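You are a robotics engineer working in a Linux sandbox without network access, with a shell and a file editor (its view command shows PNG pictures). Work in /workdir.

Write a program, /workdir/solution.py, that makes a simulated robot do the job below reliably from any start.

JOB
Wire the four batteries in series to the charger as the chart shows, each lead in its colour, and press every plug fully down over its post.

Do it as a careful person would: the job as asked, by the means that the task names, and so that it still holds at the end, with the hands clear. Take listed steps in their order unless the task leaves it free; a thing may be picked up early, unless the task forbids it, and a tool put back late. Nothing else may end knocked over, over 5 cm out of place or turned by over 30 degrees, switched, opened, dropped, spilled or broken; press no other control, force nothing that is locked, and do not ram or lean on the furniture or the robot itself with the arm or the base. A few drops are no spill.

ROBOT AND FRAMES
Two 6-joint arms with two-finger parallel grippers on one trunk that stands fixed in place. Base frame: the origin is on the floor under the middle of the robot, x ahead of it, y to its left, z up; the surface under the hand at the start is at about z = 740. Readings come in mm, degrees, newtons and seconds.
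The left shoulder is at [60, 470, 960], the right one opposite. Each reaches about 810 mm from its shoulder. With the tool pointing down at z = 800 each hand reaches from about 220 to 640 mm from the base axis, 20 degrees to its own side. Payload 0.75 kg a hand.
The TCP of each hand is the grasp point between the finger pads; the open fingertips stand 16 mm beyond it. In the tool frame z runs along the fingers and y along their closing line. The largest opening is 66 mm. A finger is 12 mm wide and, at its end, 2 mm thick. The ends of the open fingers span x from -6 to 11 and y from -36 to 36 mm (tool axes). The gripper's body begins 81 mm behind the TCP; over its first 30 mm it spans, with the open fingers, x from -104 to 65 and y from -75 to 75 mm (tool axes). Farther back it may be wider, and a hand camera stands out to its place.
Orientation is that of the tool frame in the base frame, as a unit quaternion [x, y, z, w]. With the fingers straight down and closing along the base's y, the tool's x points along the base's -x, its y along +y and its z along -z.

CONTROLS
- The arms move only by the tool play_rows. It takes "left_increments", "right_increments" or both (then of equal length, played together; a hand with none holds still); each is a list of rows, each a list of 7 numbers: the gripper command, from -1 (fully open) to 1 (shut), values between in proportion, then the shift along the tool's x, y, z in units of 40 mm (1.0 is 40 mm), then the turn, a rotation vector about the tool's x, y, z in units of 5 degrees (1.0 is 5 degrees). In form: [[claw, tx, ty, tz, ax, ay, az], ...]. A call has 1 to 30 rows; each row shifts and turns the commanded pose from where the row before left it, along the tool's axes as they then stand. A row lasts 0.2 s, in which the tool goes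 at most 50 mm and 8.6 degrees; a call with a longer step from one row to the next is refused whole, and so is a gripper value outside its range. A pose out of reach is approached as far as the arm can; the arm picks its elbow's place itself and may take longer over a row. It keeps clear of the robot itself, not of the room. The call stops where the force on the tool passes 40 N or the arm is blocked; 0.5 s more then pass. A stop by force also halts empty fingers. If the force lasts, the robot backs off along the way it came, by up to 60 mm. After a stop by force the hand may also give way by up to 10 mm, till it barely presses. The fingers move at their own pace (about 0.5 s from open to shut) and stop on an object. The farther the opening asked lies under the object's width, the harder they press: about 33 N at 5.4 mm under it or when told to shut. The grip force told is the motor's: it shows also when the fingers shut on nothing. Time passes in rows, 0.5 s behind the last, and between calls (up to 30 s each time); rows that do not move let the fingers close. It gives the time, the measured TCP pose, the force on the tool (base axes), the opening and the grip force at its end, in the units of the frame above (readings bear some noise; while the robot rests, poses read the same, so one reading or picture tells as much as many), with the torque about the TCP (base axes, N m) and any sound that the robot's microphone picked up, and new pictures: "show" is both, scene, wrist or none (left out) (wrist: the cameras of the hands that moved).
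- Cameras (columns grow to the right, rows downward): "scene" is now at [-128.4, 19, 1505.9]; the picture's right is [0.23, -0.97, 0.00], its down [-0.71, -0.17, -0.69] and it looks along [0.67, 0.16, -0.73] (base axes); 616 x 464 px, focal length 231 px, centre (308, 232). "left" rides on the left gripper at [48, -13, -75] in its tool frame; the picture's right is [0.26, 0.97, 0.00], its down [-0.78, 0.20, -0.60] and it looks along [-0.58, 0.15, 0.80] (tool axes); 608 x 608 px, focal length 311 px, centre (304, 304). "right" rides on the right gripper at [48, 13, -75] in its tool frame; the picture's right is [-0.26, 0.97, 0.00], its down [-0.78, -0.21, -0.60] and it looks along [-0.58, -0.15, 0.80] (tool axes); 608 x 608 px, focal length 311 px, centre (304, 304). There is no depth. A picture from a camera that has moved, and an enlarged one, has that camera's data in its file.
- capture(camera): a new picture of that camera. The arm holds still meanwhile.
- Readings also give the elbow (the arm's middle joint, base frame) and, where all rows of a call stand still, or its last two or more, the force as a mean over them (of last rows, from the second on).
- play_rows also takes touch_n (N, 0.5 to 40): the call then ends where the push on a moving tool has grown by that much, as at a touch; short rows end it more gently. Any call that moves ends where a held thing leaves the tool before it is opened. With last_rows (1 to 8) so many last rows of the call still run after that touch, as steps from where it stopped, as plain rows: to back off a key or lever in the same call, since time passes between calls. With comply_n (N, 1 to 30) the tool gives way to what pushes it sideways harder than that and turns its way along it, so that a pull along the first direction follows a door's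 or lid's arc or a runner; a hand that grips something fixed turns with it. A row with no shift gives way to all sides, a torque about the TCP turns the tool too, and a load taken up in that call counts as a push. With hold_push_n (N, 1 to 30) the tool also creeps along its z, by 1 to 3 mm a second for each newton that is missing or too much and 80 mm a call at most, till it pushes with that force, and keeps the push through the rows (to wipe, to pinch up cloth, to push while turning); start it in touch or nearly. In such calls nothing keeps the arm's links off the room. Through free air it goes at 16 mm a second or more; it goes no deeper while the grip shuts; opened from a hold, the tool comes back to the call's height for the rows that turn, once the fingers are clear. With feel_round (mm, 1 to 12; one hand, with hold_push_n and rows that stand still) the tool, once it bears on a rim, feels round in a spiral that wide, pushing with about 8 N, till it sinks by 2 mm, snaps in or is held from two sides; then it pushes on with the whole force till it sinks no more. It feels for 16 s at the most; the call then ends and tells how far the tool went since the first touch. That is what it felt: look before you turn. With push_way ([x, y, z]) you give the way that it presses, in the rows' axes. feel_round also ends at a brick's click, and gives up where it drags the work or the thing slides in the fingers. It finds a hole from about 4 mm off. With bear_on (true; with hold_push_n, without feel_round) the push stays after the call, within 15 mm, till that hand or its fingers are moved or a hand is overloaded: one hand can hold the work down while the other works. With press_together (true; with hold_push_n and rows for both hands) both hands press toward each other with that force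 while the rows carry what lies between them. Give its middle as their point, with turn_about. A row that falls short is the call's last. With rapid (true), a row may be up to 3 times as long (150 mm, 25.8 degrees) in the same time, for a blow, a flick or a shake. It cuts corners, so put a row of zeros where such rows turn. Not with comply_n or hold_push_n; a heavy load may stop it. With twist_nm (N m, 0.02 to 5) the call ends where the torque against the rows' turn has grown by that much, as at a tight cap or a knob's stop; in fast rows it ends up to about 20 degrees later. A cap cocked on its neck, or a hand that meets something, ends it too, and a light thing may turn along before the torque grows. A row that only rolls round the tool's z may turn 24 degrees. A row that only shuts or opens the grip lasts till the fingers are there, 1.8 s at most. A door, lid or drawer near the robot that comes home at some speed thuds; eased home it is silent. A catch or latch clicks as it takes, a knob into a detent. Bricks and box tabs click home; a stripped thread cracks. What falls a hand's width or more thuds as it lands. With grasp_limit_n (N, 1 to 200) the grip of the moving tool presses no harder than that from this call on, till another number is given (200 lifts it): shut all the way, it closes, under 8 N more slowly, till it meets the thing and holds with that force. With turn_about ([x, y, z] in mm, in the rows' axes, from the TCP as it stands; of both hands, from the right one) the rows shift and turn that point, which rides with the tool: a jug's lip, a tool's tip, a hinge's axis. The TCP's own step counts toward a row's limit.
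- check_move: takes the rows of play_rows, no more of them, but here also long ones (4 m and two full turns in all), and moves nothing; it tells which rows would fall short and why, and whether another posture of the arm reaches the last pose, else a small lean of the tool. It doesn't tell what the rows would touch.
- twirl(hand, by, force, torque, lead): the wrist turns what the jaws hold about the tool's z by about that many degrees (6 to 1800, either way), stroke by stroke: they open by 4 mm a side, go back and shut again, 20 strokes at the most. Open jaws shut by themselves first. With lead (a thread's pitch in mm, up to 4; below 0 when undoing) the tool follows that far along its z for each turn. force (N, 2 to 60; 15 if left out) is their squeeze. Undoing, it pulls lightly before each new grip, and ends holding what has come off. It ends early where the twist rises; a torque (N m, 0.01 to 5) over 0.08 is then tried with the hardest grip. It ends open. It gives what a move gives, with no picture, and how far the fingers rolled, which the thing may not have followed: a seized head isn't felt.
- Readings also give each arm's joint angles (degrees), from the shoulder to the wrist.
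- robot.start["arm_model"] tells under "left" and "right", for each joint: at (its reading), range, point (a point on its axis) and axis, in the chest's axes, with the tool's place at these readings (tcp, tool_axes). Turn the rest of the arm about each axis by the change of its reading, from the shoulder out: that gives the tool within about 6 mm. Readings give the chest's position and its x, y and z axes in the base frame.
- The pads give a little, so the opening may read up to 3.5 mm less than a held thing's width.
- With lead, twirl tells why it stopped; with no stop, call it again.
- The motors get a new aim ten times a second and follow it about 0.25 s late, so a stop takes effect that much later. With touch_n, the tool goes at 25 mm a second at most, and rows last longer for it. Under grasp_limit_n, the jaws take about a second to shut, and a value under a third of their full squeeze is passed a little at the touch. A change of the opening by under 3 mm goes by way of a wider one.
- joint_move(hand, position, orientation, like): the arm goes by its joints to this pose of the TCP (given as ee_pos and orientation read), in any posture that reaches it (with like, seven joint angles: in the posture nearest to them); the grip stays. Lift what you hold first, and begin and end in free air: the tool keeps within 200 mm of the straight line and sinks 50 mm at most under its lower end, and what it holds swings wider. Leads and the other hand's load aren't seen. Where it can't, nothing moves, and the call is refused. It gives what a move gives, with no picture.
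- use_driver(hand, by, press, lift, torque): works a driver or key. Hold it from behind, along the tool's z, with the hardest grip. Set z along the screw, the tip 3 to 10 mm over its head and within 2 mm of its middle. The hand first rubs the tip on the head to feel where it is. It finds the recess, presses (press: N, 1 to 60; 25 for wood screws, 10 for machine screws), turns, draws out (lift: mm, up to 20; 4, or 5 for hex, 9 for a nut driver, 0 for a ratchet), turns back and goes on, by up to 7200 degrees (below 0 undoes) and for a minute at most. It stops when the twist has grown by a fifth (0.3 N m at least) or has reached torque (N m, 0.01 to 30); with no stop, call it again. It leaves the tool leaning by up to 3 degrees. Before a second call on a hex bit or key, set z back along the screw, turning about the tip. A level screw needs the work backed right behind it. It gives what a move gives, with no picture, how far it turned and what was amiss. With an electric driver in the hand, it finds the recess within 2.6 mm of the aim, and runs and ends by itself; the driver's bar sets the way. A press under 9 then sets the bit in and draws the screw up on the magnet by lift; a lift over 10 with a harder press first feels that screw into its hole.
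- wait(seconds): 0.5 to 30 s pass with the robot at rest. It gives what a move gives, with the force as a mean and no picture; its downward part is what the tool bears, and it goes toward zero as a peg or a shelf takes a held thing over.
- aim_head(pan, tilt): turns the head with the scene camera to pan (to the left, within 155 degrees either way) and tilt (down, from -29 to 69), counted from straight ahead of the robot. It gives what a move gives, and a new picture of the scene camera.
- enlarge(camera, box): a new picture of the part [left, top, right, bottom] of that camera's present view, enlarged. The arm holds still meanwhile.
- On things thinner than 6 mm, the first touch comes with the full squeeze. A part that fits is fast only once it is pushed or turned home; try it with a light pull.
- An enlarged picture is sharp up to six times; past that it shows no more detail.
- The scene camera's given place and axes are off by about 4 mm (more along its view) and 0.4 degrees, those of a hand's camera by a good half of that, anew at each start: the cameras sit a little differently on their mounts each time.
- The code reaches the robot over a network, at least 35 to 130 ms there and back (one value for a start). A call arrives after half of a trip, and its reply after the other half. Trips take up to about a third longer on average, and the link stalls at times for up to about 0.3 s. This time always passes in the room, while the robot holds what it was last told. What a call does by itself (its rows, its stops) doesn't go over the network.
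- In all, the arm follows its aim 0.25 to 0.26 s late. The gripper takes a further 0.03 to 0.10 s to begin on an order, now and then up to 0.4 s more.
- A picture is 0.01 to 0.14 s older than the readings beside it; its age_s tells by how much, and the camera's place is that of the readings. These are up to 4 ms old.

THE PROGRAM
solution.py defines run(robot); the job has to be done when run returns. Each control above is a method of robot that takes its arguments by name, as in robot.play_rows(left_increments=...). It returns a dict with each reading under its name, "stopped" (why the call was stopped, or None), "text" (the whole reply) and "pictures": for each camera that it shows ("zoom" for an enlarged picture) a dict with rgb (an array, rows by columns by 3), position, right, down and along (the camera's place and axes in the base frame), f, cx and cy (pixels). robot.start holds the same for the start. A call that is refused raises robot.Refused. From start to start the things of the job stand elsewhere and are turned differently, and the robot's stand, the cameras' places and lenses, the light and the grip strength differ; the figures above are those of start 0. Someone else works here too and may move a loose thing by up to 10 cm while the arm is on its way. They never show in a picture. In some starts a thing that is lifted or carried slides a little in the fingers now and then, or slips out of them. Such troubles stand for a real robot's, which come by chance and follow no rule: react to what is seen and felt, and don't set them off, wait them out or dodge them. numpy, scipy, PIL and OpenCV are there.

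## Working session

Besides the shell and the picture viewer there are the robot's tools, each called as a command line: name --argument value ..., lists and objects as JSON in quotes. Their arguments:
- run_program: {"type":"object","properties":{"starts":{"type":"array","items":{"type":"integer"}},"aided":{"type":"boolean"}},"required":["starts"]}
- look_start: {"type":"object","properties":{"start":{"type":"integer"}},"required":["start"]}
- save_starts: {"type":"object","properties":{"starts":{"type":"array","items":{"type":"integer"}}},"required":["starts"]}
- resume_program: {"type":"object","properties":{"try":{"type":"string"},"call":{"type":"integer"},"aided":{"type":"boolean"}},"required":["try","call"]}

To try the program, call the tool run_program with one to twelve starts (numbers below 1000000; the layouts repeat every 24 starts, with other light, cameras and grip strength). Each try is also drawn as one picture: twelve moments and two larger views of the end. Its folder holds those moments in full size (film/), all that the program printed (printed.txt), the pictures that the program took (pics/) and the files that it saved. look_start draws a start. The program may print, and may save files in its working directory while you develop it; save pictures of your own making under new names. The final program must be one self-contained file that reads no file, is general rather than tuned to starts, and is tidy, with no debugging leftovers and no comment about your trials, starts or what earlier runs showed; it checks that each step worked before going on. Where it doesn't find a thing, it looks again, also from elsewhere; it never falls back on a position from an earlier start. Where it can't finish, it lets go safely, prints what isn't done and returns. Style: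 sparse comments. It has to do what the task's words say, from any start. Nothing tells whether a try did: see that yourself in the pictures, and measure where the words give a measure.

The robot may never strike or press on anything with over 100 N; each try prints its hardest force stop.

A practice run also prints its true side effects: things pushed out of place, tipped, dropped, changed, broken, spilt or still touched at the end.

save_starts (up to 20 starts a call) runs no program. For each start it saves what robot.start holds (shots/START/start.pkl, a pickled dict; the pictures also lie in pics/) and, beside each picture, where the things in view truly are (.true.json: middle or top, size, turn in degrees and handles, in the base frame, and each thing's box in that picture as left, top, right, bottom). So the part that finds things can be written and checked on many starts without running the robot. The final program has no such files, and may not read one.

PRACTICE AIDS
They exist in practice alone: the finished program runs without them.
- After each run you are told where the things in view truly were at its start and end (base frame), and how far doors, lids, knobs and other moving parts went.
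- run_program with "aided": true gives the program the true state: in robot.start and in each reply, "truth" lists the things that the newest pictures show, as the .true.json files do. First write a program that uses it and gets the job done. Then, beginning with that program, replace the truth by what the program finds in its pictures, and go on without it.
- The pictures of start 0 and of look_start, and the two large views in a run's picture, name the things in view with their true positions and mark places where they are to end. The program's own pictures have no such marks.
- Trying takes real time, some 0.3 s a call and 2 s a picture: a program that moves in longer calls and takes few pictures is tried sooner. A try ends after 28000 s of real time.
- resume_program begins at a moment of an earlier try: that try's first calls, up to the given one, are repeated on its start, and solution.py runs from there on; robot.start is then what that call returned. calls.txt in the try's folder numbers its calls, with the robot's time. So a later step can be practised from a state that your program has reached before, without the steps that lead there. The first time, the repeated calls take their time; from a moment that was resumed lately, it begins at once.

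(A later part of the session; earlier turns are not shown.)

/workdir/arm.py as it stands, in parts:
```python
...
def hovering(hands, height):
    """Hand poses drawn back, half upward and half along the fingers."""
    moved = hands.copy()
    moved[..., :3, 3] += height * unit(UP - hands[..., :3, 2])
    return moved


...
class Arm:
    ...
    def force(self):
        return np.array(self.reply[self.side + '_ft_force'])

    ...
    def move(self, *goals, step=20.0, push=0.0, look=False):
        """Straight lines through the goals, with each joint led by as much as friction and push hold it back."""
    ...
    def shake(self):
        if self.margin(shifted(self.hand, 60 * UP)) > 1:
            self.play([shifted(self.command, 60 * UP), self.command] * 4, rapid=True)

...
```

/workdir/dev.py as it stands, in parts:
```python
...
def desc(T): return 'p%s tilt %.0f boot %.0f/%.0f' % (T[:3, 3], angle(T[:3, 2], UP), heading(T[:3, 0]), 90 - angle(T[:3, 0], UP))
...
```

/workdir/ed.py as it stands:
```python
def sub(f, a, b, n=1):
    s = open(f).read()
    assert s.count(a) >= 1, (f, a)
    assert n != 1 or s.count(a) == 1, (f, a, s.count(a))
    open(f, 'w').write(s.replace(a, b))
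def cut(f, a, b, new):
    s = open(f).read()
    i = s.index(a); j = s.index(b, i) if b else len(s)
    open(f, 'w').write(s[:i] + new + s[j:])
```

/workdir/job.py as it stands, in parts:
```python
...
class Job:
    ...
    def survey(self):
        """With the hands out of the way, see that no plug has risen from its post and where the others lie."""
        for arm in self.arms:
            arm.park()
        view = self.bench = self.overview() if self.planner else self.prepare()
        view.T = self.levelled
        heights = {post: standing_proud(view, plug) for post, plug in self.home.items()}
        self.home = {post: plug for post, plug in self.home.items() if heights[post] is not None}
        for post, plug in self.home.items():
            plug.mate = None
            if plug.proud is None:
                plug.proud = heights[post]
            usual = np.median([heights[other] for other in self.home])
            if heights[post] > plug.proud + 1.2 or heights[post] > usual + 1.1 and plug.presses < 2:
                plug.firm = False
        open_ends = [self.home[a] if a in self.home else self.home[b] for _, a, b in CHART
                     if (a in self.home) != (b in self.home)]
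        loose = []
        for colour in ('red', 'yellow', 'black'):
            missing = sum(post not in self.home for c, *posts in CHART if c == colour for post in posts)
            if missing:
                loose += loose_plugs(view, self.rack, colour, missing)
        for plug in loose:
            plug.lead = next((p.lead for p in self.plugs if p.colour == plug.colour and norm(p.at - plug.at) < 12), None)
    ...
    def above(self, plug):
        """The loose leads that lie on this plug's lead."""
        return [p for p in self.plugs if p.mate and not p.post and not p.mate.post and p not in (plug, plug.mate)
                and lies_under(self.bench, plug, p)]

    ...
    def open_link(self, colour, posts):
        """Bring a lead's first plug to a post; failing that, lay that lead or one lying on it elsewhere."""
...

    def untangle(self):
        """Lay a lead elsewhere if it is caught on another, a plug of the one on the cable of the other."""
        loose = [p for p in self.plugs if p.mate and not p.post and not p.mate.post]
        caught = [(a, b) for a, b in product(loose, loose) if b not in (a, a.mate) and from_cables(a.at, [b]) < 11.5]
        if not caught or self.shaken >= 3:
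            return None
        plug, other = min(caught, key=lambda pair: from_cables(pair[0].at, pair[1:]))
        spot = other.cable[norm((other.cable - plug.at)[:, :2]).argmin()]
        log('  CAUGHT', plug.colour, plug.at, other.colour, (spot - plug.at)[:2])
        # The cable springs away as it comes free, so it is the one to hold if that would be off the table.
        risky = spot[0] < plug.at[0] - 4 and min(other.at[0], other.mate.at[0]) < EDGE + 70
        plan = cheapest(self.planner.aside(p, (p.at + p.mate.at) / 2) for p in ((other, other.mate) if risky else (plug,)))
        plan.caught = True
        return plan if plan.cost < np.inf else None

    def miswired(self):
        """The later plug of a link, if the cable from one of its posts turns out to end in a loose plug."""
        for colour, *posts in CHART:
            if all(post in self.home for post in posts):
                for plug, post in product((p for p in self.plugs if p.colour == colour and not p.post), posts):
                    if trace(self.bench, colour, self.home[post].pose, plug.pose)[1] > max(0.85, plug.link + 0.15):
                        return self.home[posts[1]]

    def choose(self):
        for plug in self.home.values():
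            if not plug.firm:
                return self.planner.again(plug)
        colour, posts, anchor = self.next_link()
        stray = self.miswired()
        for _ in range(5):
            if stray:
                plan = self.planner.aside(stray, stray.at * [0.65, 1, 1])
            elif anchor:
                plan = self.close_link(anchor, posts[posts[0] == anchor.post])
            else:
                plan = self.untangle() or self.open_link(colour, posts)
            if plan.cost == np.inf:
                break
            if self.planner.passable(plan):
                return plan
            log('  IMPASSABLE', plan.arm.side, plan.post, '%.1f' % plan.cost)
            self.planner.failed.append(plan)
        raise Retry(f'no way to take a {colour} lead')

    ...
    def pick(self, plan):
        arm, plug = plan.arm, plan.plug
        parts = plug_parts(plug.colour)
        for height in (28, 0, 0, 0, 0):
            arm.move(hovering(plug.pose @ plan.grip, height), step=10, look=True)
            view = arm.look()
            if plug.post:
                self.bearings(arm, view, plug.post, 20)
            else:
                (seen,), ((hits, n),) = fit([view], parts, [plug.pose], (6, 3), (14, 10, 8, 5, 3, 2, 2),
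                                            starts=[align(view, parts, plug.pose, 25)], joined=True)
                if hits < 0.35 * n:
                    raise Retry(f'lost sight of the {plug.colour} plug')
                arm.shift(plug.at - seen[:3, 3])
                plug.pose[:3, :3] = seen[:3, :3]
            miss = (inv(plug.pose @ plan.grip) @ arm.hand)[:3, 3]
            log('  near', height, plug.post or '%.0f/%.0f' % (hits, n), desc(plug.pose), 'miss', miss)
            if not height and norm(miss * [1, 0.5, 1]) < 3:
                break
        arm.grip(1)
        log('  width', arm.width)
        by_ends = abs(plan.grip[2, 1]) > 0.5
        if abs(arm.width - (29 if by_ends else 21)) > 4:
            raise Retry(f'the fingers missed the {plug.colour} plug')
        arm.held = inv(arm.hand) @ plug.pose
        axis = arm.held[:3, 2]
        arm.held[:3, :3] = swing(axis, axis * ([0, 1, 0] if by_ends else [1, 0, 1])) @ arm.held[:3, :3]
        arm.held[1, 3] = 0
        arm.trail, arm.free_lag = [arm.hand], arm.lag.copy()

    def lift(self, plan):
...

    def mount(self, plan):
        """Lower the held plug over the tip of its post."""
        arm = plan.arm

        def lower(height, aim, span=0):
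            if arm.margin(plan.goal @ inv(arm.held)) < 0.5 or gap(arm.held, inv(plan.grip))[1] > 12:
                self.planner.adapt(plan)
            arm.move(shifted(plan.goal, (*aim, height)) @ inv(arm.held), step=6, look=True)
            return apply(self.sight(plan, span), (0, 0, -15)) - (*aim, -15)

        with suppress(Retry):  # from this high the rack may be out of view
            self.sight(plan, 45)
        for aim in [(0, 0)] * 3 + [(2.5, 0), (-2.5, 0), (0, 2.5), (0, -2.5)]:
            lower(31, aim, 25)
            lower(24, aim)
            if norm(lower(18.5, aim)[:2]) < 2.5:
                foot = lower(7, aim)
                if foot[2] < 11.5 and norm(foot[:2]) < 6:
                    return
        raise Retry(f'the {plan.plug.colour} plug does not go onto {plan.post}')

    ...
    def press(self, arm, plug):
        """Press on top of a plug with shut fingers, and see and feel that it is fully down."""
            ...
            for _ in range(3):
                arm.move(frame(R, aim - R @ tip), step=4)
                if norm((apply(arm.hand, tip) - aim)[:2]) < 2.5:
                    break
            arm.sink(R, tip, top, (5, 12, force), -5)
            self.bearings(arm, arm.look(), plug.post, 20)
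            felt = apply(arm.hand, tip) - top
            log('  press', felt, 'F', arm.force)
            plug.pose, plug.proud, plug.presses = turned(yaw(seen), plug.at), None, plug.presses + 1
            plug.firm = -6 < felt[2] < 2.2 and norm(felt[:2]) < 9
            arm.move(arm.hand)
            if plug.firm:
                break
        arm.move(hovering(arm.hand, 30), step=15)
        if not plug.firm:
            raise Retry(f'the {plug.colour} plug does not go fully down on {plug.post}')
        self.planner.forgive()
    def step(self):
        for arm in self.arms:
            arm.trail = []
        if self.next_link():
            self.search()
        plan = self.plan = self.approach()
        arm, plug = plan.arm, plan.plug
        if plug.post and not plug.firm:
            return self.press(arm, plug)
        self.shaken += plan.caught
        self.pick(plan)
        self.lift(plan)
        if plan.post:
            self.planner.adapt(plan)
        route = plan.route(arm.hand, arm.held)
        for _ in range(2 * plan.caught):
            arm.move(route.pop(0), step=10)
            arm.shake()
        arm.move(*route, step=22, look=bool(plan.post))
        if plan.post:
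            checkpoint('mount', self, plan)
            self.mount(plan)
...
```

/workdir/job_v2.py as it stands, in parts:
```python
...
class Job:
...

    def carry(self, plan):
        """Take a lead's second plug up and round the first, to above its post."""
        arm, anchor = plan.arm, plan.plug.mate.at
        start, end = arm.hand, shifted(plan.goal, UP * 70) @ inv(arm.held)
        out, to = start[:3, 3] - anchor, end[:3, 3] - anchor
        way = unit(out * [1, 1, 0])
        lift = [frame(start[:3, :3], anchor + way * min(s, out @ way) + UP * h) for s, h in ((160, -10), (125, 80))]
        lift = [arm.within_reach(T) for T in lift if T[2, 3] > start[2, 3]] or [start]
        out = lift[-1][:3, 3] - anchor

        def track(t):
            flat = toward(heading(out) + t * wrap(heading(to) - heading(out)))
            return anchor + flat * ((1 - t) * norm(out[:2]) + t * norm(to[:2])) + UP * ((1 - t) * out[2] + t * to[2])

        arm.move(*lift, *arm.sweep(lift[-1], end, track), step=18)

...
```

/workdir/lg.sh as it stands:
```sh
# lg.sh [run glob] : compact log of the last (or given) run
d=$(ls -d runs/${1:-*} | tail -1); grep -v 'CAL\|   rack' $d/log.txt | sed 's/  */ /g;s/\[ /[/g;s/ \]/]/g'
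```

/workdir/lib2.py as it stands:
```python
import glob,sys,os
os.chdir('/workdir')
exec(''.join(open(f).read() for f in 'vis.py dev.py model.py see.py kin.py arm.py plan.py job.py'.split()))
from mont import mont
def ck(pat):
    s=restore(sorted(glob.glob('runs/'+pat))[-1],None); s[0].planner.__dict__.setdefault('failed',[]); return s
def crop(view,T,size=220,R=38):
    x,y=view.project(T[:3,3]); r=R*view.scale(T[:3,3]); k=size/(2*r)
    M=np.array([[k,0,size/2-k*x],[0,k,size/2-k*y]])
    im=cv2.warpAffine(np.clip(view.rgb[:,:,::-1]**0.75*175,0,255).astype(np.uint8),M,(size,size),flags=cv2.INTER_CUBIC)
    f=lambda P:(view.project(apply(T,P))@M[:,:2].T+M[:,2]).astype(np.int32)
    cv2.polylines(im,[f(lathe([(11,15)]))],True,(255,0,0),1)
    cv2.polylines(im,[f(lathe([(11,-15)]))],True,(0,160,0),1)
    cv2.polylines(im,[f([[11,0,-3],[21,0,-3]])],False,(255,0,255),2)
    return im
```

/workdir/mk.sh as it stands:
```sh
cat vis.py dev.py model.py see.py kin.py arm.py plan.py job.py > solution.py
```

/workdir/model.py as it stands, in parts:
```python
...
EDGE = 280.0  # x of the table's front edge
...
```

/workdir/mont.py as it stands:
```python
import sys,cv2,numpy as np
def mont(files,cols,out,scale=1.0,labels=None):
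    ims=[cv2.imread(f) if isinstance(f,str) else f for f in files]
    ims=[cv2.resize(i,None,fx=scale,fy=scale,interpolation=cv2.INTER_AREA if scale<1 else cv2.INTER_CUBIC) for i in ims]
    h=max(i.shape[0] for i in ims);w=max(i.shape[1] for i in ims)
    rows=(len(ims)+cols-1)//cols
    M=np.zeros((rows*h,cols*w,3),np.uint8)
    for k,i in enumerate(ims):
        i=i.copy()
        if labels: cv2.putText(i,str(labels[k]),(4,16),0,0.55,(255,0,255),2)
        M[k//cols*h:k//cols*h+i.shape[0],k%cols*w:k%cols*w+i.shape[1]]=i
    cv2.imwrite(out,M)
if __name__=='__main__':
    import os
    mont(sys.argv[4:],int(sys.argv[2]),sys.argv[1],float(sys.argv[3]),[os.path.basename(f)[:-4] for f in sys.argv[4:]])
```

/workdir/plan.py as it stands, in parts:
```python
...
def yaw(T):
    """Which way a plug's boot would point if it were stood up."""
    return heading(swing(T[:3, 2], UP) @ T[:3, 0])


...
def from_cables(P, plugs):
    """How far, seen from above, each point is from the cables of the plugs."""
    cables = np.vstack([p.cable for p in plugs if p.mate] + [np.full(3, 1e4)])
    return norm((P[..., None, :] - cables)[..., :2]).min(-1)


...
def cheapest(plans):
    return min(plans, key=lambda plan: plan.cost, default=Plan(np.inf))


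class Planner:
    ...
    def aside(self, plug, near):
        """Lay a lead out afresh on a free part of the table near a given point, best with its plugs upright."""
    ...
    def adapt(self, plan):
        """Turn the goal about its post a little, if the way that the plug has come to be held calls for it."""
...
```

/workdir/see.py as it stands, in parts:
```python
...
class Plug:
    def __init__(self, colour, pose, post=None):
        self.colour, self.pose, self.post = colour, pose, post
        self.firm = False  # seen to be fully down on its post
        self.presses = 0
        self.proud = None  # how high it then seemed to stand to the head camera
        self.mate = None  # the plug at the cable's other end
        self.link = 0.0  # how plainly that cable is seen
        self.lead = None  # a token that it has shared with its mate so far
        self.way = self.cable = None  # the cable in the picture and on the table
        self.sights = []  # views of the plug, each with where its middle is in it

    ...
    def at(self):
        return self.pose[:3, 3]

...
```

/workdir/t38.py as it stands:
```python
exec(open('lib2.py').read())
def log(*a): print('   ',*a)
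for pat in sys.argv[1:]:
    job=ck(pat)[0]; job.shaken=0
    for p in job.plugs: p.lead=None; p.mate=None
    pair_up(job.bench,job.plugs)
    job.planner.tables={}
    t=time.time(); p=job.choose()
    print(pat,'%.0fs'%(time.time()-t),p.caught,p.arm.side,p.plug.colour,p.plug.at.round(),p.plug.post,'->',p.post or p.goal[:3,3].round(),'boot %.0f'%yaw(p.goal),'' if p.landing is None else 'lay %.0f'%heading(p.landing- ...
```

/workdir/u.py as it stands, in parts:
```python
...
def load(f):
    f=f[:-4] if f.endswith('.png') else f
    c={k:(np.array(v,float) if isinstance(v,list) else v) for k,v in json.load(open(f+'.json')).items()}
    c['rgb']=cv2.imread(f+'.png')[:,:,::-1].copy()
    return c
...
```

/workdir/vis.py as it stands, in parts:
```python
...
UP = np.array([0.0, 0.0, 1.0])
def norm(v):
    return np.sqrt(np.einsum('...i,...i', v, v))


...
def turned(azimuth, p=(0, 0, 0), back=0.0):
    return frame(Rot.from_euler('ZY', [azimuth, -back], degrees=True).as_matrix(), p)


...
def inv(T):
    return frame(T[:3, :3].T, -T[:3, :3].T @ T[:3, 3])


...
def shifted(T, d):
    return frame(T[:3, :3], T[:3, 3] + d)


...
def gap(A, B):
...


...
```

View /workdir/viz/a.png

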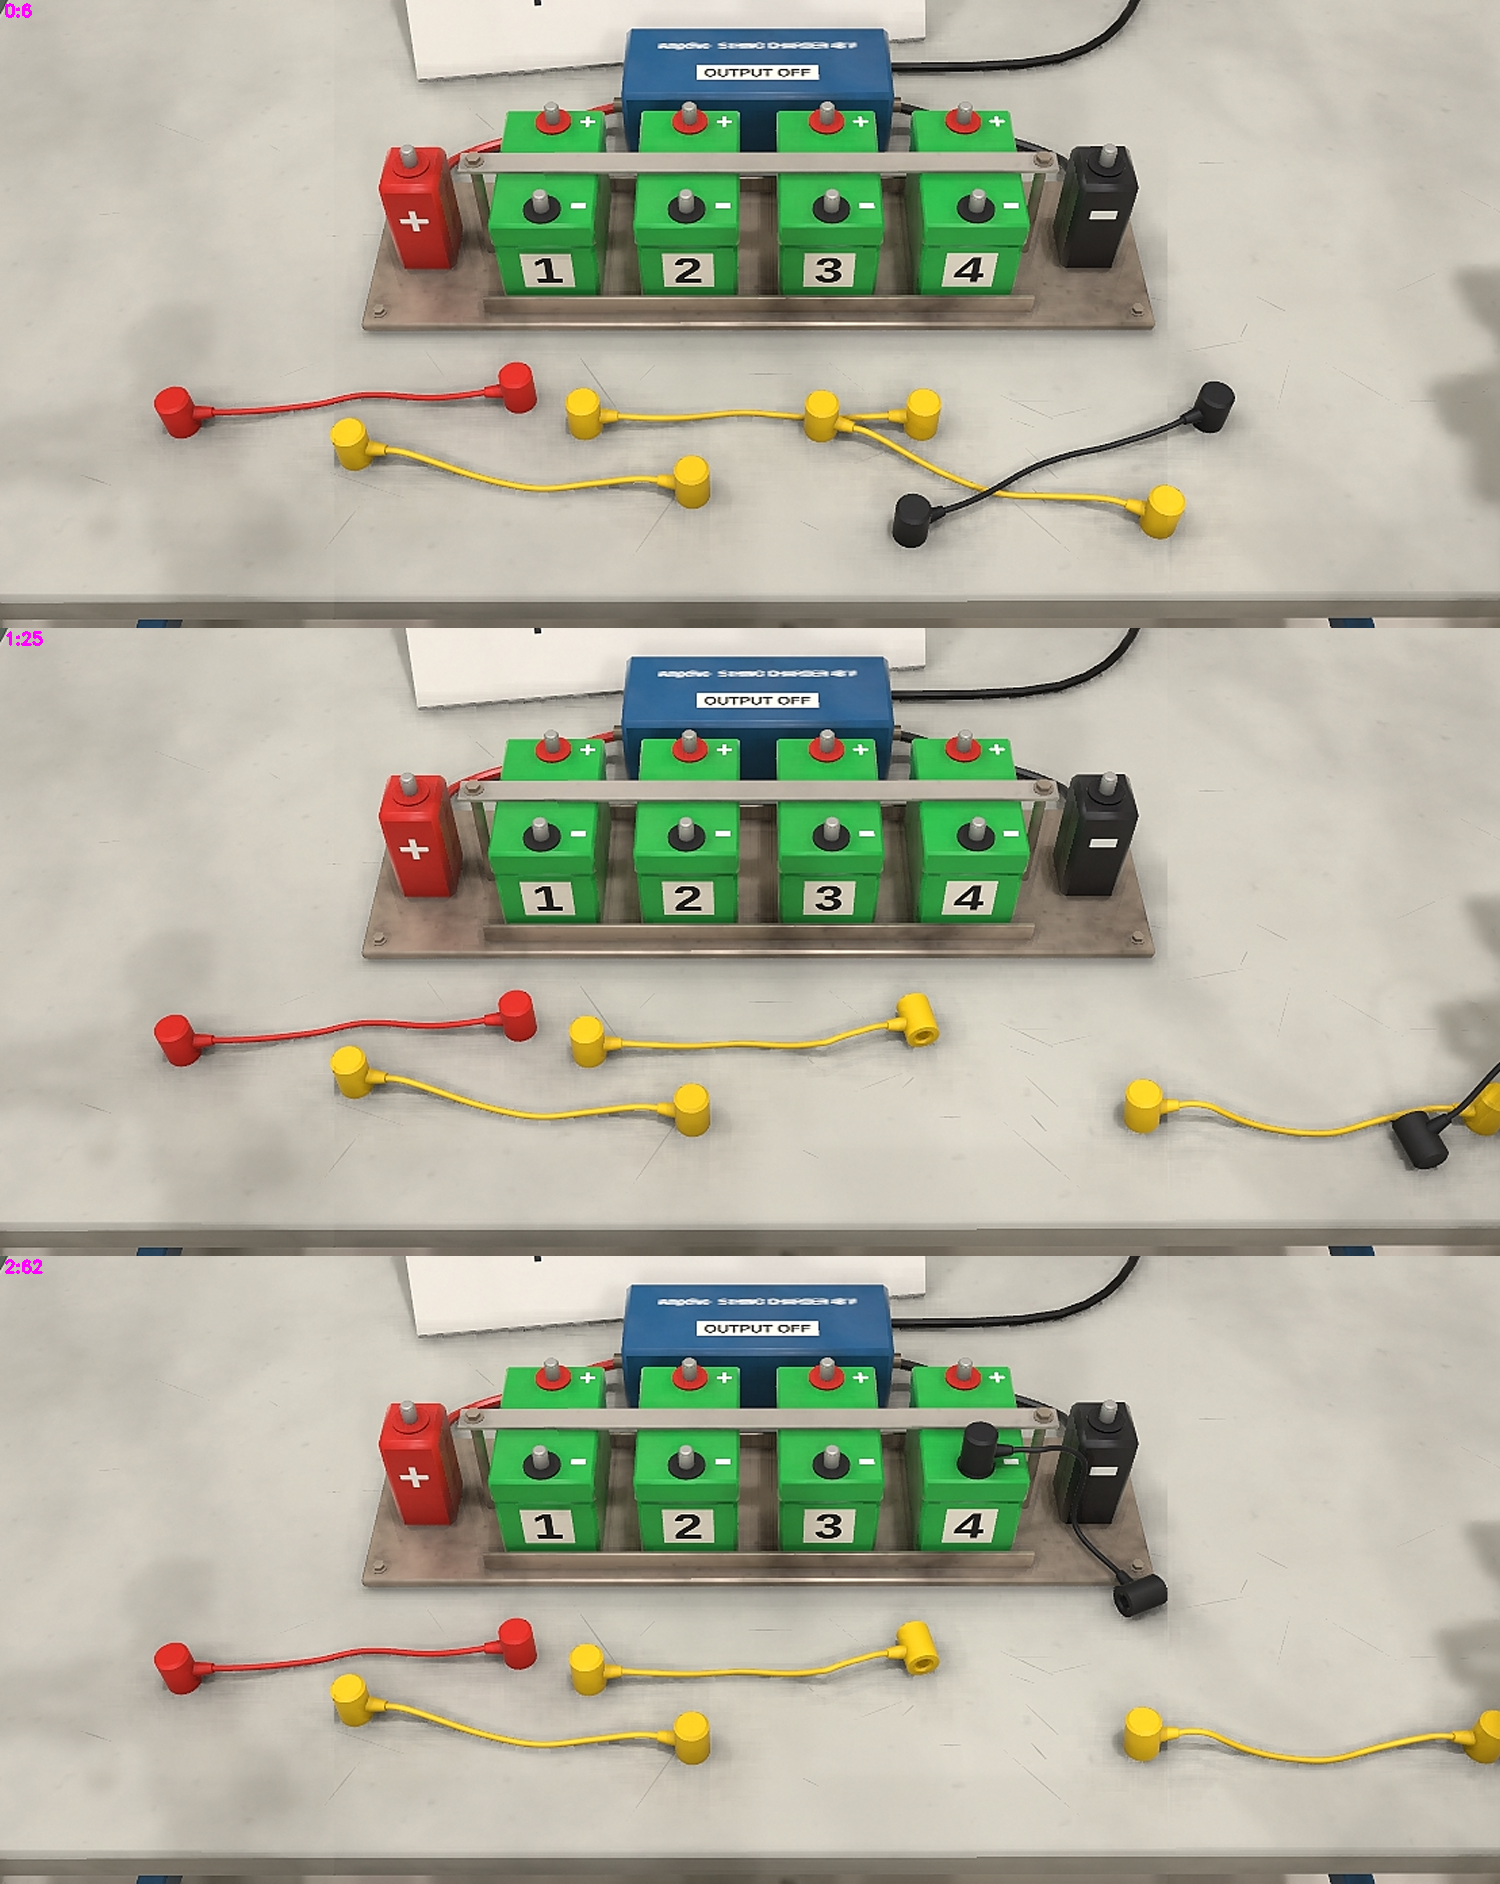

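```bash
cd /workdir; python3 - <<'E'
from ed import *
cut('job.py', "    def untangle(self):", "    def miswired(self):", '''    def untangle(self, wanted):
        """A plan to part two leads if a plug of the one is caught on the cable of the other, else the one wanted."""
        loose = [p for p in self.plugs if p.mate and not p.post and not p.mate.post]
        caught = [(a, b) for a, b in product(loose, loose) if b not in (a, a.mate) and from_cables(a.at, [b]) < 11.5]
        if not caught or self.shaken >= 3:
            return wanted
        plug, other = min(caught, key=lambda pair: from_cables(pair[0].at, pair[1:]))
        both = plug, plug.mate, other, other.mate
        spot = other.cable[norm((other.cable - plug.at)[:, :2]).argmin()]
        # The cable springs away as it comes free, so it is the one to hold if that would be off the table.
        ends = both[2:] if spot[0] < plug.at[0] - 4 and min(other.at[0], other.mate.at[0]) < EDGE + 70 else both[:1]
        on_top = [p for p in self.above(ends[0]) if p not in both]
        log('  CAUGHT', plug.colour, plug.at, other.colour, (spot - plug.at)[:2], len(on_top))
        if on_top and wanted.plug not in both:
            return wanted
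        plan = cheapest(self.planner.aside(p, (p.at + p.mate.at) / 2) for p in on_top or ends)
        plan.caught = not on_top
        return plan if plan.cost < np.inf else wanted

''')
sub('job.py', "plan = self.untangle() or self.open_link(colour, posts)", "plan = self.untangle(self.open_link(colour, posts))")
cut('job.py', "        for post, plug in self.home.items():\n            plug.mate = None", "        open_ends = [", '''        for post, plug in self.home.items():
            plug.mate = None
            if plug.proud is None:
                plug.proud = heights[post]
            usual = max(np.median([heights[other] for other in self.home]), -1.5)
            if heights[post] > min(max(plug.proud, usual) + 1.2, usual + min(0.4 + 0.8 * plug.presses, 3.5)):
                plug.firm = False
''')
cut('job.py', "        if plug.post and not plug.firm:\n", "        if plan.post:\n            checkpoint", '''        again = plug.post and not plug.firm
        if again and plug.presses not in (2, 3):  # one that pressing has not helped is put on afresh
            return self.press(arm, plug)
        self.shaken += plan.caught
        self.pick(plan)
        self.lift(plan)
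        if not again:
            self.carry(plan)
''')
sub('job.py', "    def mount(self, plan):", '''    def carry(self, plan):
        arm = plan.arm
        if plan.post:
            self.planner.adapt(plan)
        route = plan.route(arm.hand, arm.held)
        for _ in range(2 * plan.caught):
            arm.move(route.pop(0), step=10)
            arm.shake()
        arm.move(*route, step=22, look=bool(plan.post))

    def mount(self, plan):''')
E
sh mk.sh; sed -n '/def step/,/def recover/p' job.py; python3 t38.py '043_start24/ck_0006_plan*' '043_start24/ck_0025_plan*' '043_start27/ck_0006_plan*' '043_start67/ck_0006_plan*' '043_start41/ck_0006_plan*' '043_start293/ck_0006_plan*' | cut -c1-200
```

```text
    def step(self):
        for arm in self.arms:
            arm.trail = []
        if self.next_link():
            self.search()
        plan = self.plan = self.approach()
        arm, plug = plan.arm, plan.plug
        again = plug.post and not plug.firm
        if again and plug.presses not in (2, 3):  # one that pressing has not helped is put on afresh
            return self.press(arm, plug)
        self.shaken += plan.caught
        self.pick(plan)
        self.lift(plan)
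        if not again:
            self.carry(plan)
        if plan.post:
            checkpoint('mount', self, plan)
            self.mount(plan)
            self.insert(plan)
            self.press(arm, plug)
        else:
            self.planner.stood += 1
            arm.move(shifted(plan.goal, UP * 8) @ inv(arm.held), step=8)
            arm.move(plan.goal @ inv(arm.held), step=4)
            arm.let_go()
            arm.move(hovering(arm.hand, 40), step=10)

    def recover(self):
      CAUGHT yellow [394.1 -46.6 755.1] yellow [ 6.1 -0.3] 2
       route room 68 n 34
043_start24/ck_0006_plan* 7s False right black [316. -99. 755.] None -> 4 - boot -80 lay -125 cost 4.8 az 180 tilt 30 [ 4.1 -0.  10.1] route [array([ 329., -130.,  842.]), array([ 342., -161.,  892.])
       route room 27 n 53
043_start24/ck_0025_plan* 10s False right black [ 324. -414.  751.] None -> [ 420. -300.  759.] boot -86 lay -90 cost 14.3 az 42 tilt 90 [7.8 7.8 9.3] route [array([ 326., -426.,  805.]), array([ 331.
      CAUGHT yellow [401.1 -28.1 755.2] yellow [8.7 0.9] 0
       route room 64 n 66
043_start27/ck_0006_plan* 8s True right yellow [401. -28. 755.] None -> [ 345. -350.  756.] boot 90 lay 90 cost 11.2 az 60 tilt 30 [-2.8 -4.8 20.4] route [array([400., -62., 842.]), array([398., -95.,
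      CAUGHT red [324.3  91.5 755.1] yellow [ 0.6 -0.6] 0
       route room 64 n 72
043_start67/ck_0006_plan* 7s True left red [324.  91. 755.] None -> [345. 450. 756.] boot -70 lay -70 cost 4.5 az 130 tilt 30 [ 3.5 -4.2 20.4] route [array([330., 124., 842.]), array([336., 157., 893.
      CAUGHT yellow [347.3 263.6 755.3] red [-9.5 -2.9] 0
       route room 52 n 39
043_start41/ck_0006_plan* 8s True left red [326. 314. 755.] None -> [445. 350. 756.] boot -110 lay -110 cost 0.8 az -0 tilt 35 [-5.4  0.  10.6] route [array([333., 281., 842.]), array([340., 248., 892
      CAUGHT yellow [ 336.4 -288.1  755.6] black [-6.7  3.7] 0
       route room 53 n 36
043_start293/ck_0006_plan* 9s True right black [ 326. -379.  756.] None -> [ 345. -450.  756.] boot 70 lay 70 cost 1.0 az 180 tilt 30 [ 4.1 -0.  10.1] route [array([ 324., -346.,  842.]), array([ 323.
```

```bash
cd /workdir; python3 - <<'E'
from ed import *
cut('job.py', "        for post, plug in self.home.items():\n            plug.mate = None", "        open_ends = [", '''        for post, plug in self.home.items():
            usual = max(np.median([heights[other] for other in self.home]), -1.5)
            plug.firm &= heights[post] < usual + min(0.4 + 0.8 * plug.presses, 3.5)
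            plug.mate = None
''')
sub('job.py', "plug.pose, plug.proud, plug.presses = turned(yaw(seen), plug.at), None, plug.presses + 1", "plug.pose, plug.presses = turned(yaw(seen), plug.at), plug.presses + 1")
sub('see.py', "        self.proud = None  # how high it then seemed to stand to the head camera\n", "")
E
sh mk.sh; grep -n "\.proud" job.py see.py plan.py; sh lg.sh 043_start67 | awk '$1>=257 && $1<=280' | grep -v "proud\|survey" | cut -c1-250; sh lg.sh 043_start24 | awk '$1>=438 && $1<=446' | grep -v "proud\|survey" | cut -c1-200;  sh lg.sh 043_start27 | awk '$1>=300 && $1<=310' | grep -v "proud\|survey" | cut -c1-200; sed -n 258,266p runs/043_start67/calls.txt
```

```text
 257 FREE 1 - D 139 az -141 p[401.2 48.3 751.] tilt 90 boot 73/-7 top rel -56 share 0.68 link 0.93
 257 route room 52 n 38
 257 PLAN left yellow p[401.2 48.3 751.] tilt 90 boot 73/-7 -> 2 + boot -150 cost 4.1 grip az 80 tilt 50 [-63. 54. 88. 73. 30. 74.]
 259 inspect 0.73 p[403.9 51.5 751.1] tilt 90 boot 70/-9 off [2.7 3.2 0.1]
 260 near 28 79/106 p[401.2 48.3 751.] tilt 88 boot 71/-7 miss [1.6 -3.9 -23.8]
 261 near 0 94/134 p[401.2 48.3 751.] tilt 87 boot 70/-7 miss [-7.4 -3. -3.9]
 262 near 0 96/133 p[401.2 48.3 751.] tilt 87 boot 71/-7 miss [-7. -1.6 -3.2]
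 263 RETRY the left arm stopped: stopped in row 2 (left hand): the force on the tool passed its limit at 40 N (the readings are from after the stop); the commanded pose is now the measured one
 268 TRAILS [-1. 2.7 -11.9] [-3.6 -1.3 -0.4]
 271 FREE 1 - D 139 az -141 p[401.2 48.2 751.] tilt 90 boot 72/-8 top rel -56 share 0.71 link 0.93
 271 route room 53 n 38
 271 PLAN left yellow p[401.2 48.2 751.] tilt 90 boot 72/-8 -> 2 + boot -150 cost 6.1 grip az 80 tilt 50 [-63. 53. 88. 74. 29. 73.]
 273 inspect 0.73 p[403.8 51.6 751.2] tilt 90 boot 71/-9 off [2.6 3.4 0.2]
 274 near 28 80/106 p[401.2 48.2 751.] tilt 88 boot 70/-7 miss [4. -3.3 -22.3]
 275 near 0 100/132 p[401.2 48.2 751.] tilt 87 boot 71/-6 miss [-2.8 0.1 -0.3]
 276 width 19.9
 277 held [11.3 -0. 18.2] [-43.8 0.1 -37.] 0.75 
 277 adapt 0 0.8
 279 held [11.5 -0. 17.6] [-43.2 -0.7 -37.6] 0.68 
 279 foot [3.5 6.7 63.4] lean [-0.9 -0.6] F [-12.2 6.5 -0.7]
 280 held [11.7 -0.2 17.3] [-44.5 -0.1 -36.1] 0.70 
 280 foot [-0.7 2.8 26.5] lean [1.6 -2.] F [1.2 0.9 3.1]
 438 FREE charger + D 165 az -146 p[408.9 137.4 751.] tilt 90 boot 98/8 top rel -26 share 0.78 link 0.96
 438 route room 53 n 32
 438 PLAN left red p[408.9 137.4 751.] tilt 90 boot 98/8 -> 1 + boot 170 cost 3.8 grip az 100 tilt 50 [-59. 50. 96. 70. 37. 52.]
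 440 inspect 0.76 p[406.2 135.1 750.5] tilt 90 boot 97/7 off [-2.7 -2.3 -0.5]
 441 near 28 76/101 p[408.9 137.4 751.] tilt 89 boot 97/4 miss [7.2 6.5 -27.4]
 442 near 0 86/129 p[408.9 137.4 751.] tilt 90 boot 97/4 miss [-0.6 -0.7 0.4]
 443 width 20.2
 444 RETRY the plug slipped out of the fingers
 300 FREE 1 - D 110 az -175 p[407. 120.8 751.] tilt 90 boot 71/29 top rel -24 share 0.58 link 0.98
 300 route room 53 n 36
 300 PLAN left yellow p[407. 120.8 751.] tilt 90 boot 71/29 -> 2 + boot -180 cost 4.7 grip az 120 tilt 50 [-55. 44. 107. 104. 21. 44.]
 302 inspect 0.72 p[402.4 119.4 746.3] tilt 90 boot 66/24 off [-4.6 -1.5 -4.7]
 302 route room 52 n 38
 303 near 28 71/98 p[407. 120.8 751.] tilt 89 boot 66/21 miss [10.2 8.1 -26.6]
 304 near 0 94/125 p[407. 120.8 751.] tilt 88 boot 65/18 miss [0.3 6.6 -1.2]
 305 near 0 94/120 p[407. 120.8 751.] tilt 89 boot 65/17 miss [4. 0.9 -2.1]
 306 near 0 95/127 p[407. 120.8 751.] tilt 88 boot 65/18 miss [-0.5 0.9 0.7]
 307 width 20.6
 307 margin -0.08512468753904774 [-52. 44. 110. 121. 16. 33.] 0/6
 308 RETRY the plug slipped out of the fingers
 309 margin -0.11513581809208873 [-53. 34. 111. 93. 14. 62.] 2/8
258 531.3 s play_rows
259 534.9 s play_rows
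260 537.0 s play_rows
261 538.4 s play_rows
262 539.4 s play_rows
263 540.5 s play_rows
264 542.2 s play_rows
265 543.8 s play_rows
266 544.6 s joint_move
```

```bash
cd /workdir; grep -n "^ 26[0-4]" runs/043_start67/log.txt | cut -c1-200; ls runs/043_start67/pics | grep png | awk -F_ '$1>=300 && $1<=345' | tr '\n' ' '; python3 - <<'E'
import json,glob
for f in sorted(glob.glob('runs/043_start67/pics/*_left.json')):
    k=int(f.split('/')[-1][:3])
    if 305<=k<=345: 
        j=json.load(open(f)); print(k,{a:j[a] for a in j if a in('position','time_s','clock')})
E
```

```text
400: 260   near 28 79/106 p[401.2  48.3 751. ] tilt 88 boot 71/-7 miss [  1.6  -3.9 -23.8]
401: 261   near 0 94/134 p[401.2  48.3 751. ] tilt 87 boot 70/-7 miss [-7.4 -3.  -3.9]
402: 262   near 0 96/133 p[401.2  48.3 751. ] tilt 87 boot 71/-7 miss [-7.  -1.6 -3.2]
403: 263 RETRY the left arm stopped: stopped in row 2 (left hand): the force on the tool passed its limit at 40 N (the readings are from after the stop); the commanded pose is now the measured one
300_left.png 301_left.png 302_left.png 303_left.png 310_zoom.png 311_zoom.png 312_zoom.png 314_left.png 315_left.png 316_left.png 318_left.png 320_left.png 322_left.png 323_left.png 324_left.png 325_left.png 334_left.png 339_left.png 344_zoom.png 345_zoom.png 314 {'position': [348.2, 68.8, 900.0]}
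315 {'position': [367.7, 72.5, 864.9]}
316 {'position': [376.2, 64.1, 844.4]}
318 {'position': [378.1, 66.5, 871.6]}
320 {'position': [558.4, 127.0, 949.7]}
322 {'position': [554.7, 121.5, 913.4]}
323 {'position': [555.6, 122.3, 904.2]}
324 {'position': [553.7, 120.7, 901.5]}
325 {'position': [554.2, 121.4, 891.8]}
334 {'position': [553.9, 126.7, 905.4]}
339 {'position': [554.1, 125.3, 895.2]}
```

```bash
cd /workdir; p=runs/043_start67/pics; python3 mont.py viz/a.png 3 0.8 $p/301_left.png $p/302_left.png $p/303_left.png $p/314_left.png $p/315_left.png $p/316_left.png; for k in 301 302 303 315 316; do cat $p/${k}_left.json | cut -c1-300; echo; done
```

```text
{"position": [371.3, 67.5, 845.0], "right": [-0.1836, -0.9806, 0.0678], "down": [-0.9829, 0.183, -0.0164], "along": [0.0037, -0.0697, -0.9975], "f": 311.4, "cx": 304.0, "cy": 304.0, "age_s": 0.044}

{"position": [372.9, 65.7, 844.9], "right": [-0.1829, -0.9804, 0.0732], "down": [-0.9831, 0.1831, -0.0045], "along": [-0.0089, -0.0728, -0.9973], "f": 311.4, "cx": 304.0, "cy": 304.0, "age_s": 0.049}

{"position": [375.2, 60.8, 845.3], "right": [-0.189, -0.9791, 0.0746], "down": [-0.9819, 0.1896, 0.0001], "along": [-0.0142, -0.0733, -0.9972], "f": 311.4, "cx": 304.0, "cy": 304.0, "age_s": 0.024}

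{"position": [367.7, 72.5, 864.9], "right": [-0.1686, -0.9768, 0.1317], "down": [-0.9856, 0.1654, -0.0349], "along": [0.0123, -0.1356, -0.9907], "f": 311.4, "cx": 304.0, "cy": 304.0, "age_s": 0.043}

{"position": [376.2, 64.1, 844.4], "right": [-0.1686, -0.9816, 0.0892], "down": [-0.9857, 0.1682, -0.012], "along": [-0.0032, -0.09, -0.9959], "f": 311.4, "cx": 304.0, "cy": 304.0, "age_s": 0.027}
```

View /workdir/viz/a.png

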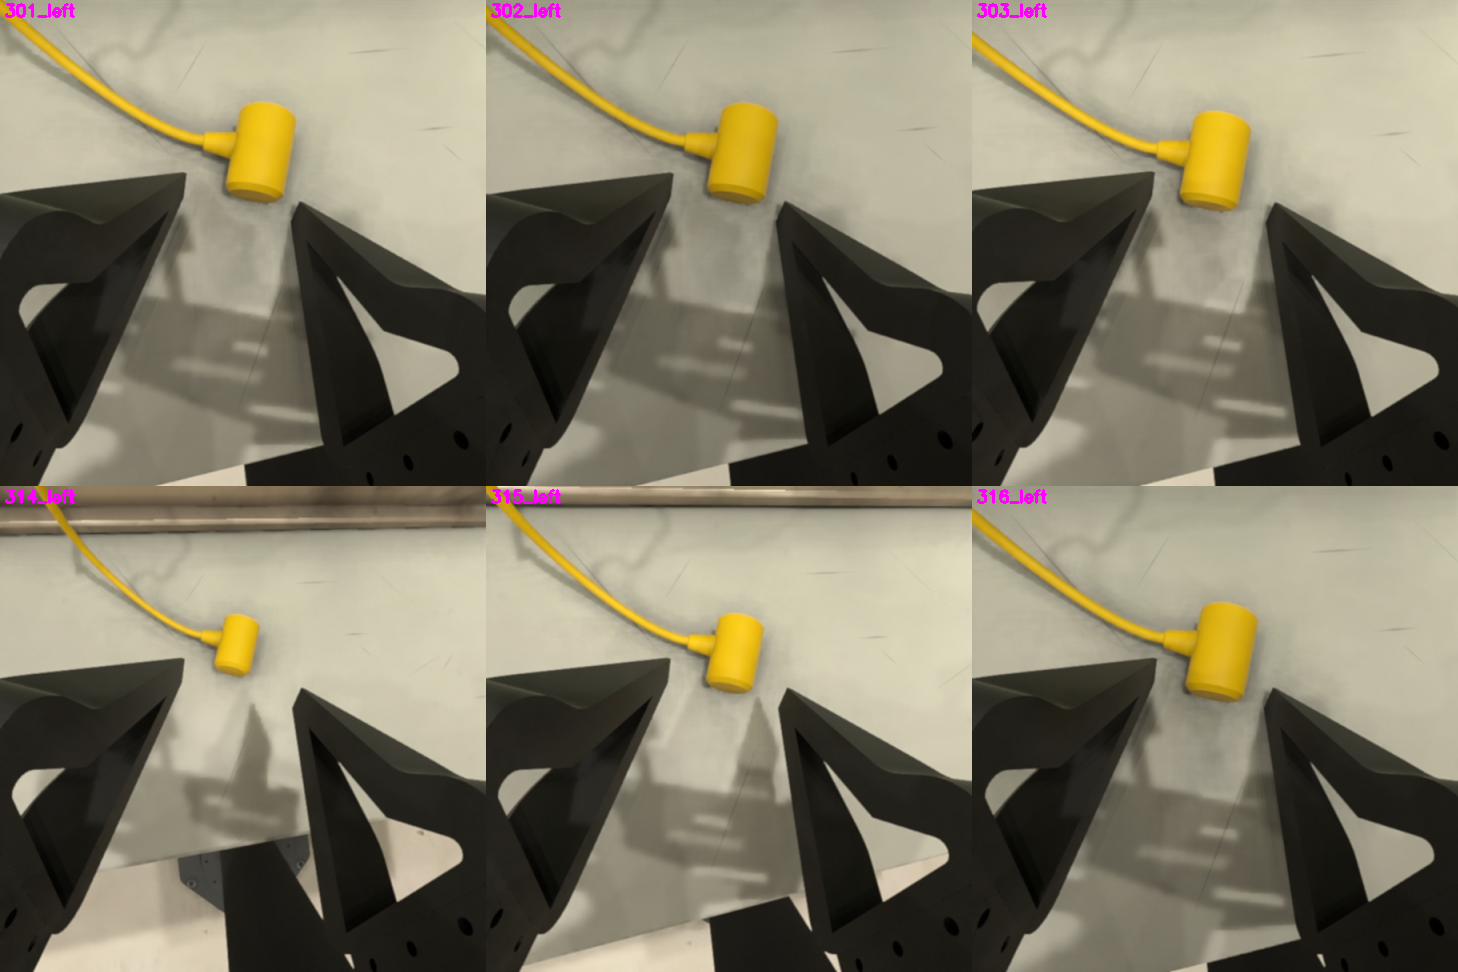

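```bash
cd /workdir; python3 - <<'E'
from ed import *
sub('job.py', """        for height in (28, 0, 0, 0, 0):
            arm.move(hovering(plug.pose @ plan.grip, height), step=10, look=True)
""", """        clear = 0
        for height in (28, 0, 0, 0, 0):
            goal = hovering(plug.pose @ plan.grip, height)
            if arm.force[2] > 14 and gap(arm.hand, goal)[0] < 15:  # fingertips that rest on the table do not slide
                clear += 1.5
                arm.move(shifted(goal, UP * 10), step=5)
            arm.move(shifted(goal, UP * clear), step=10, look=True)
""")
sub('job.py', """            miss = (inv(plug.pose @ plan.grip) @ arm.hand)[:3, 3]
""", """            miss = (inv(shifted(plug.pose @ plan.grip, UP * clear)) @ arm.hand)[:3, 3]
""")
sub('job.py', "desc(plug.pose), 'miss', miss)", "desc(plug.pose), 'miss', miss, 'F', arm.force, 'CLEAR' if clear else '')")
E
sh mk.sh; python3 -c "import solution"
```

```text
(no output)
```

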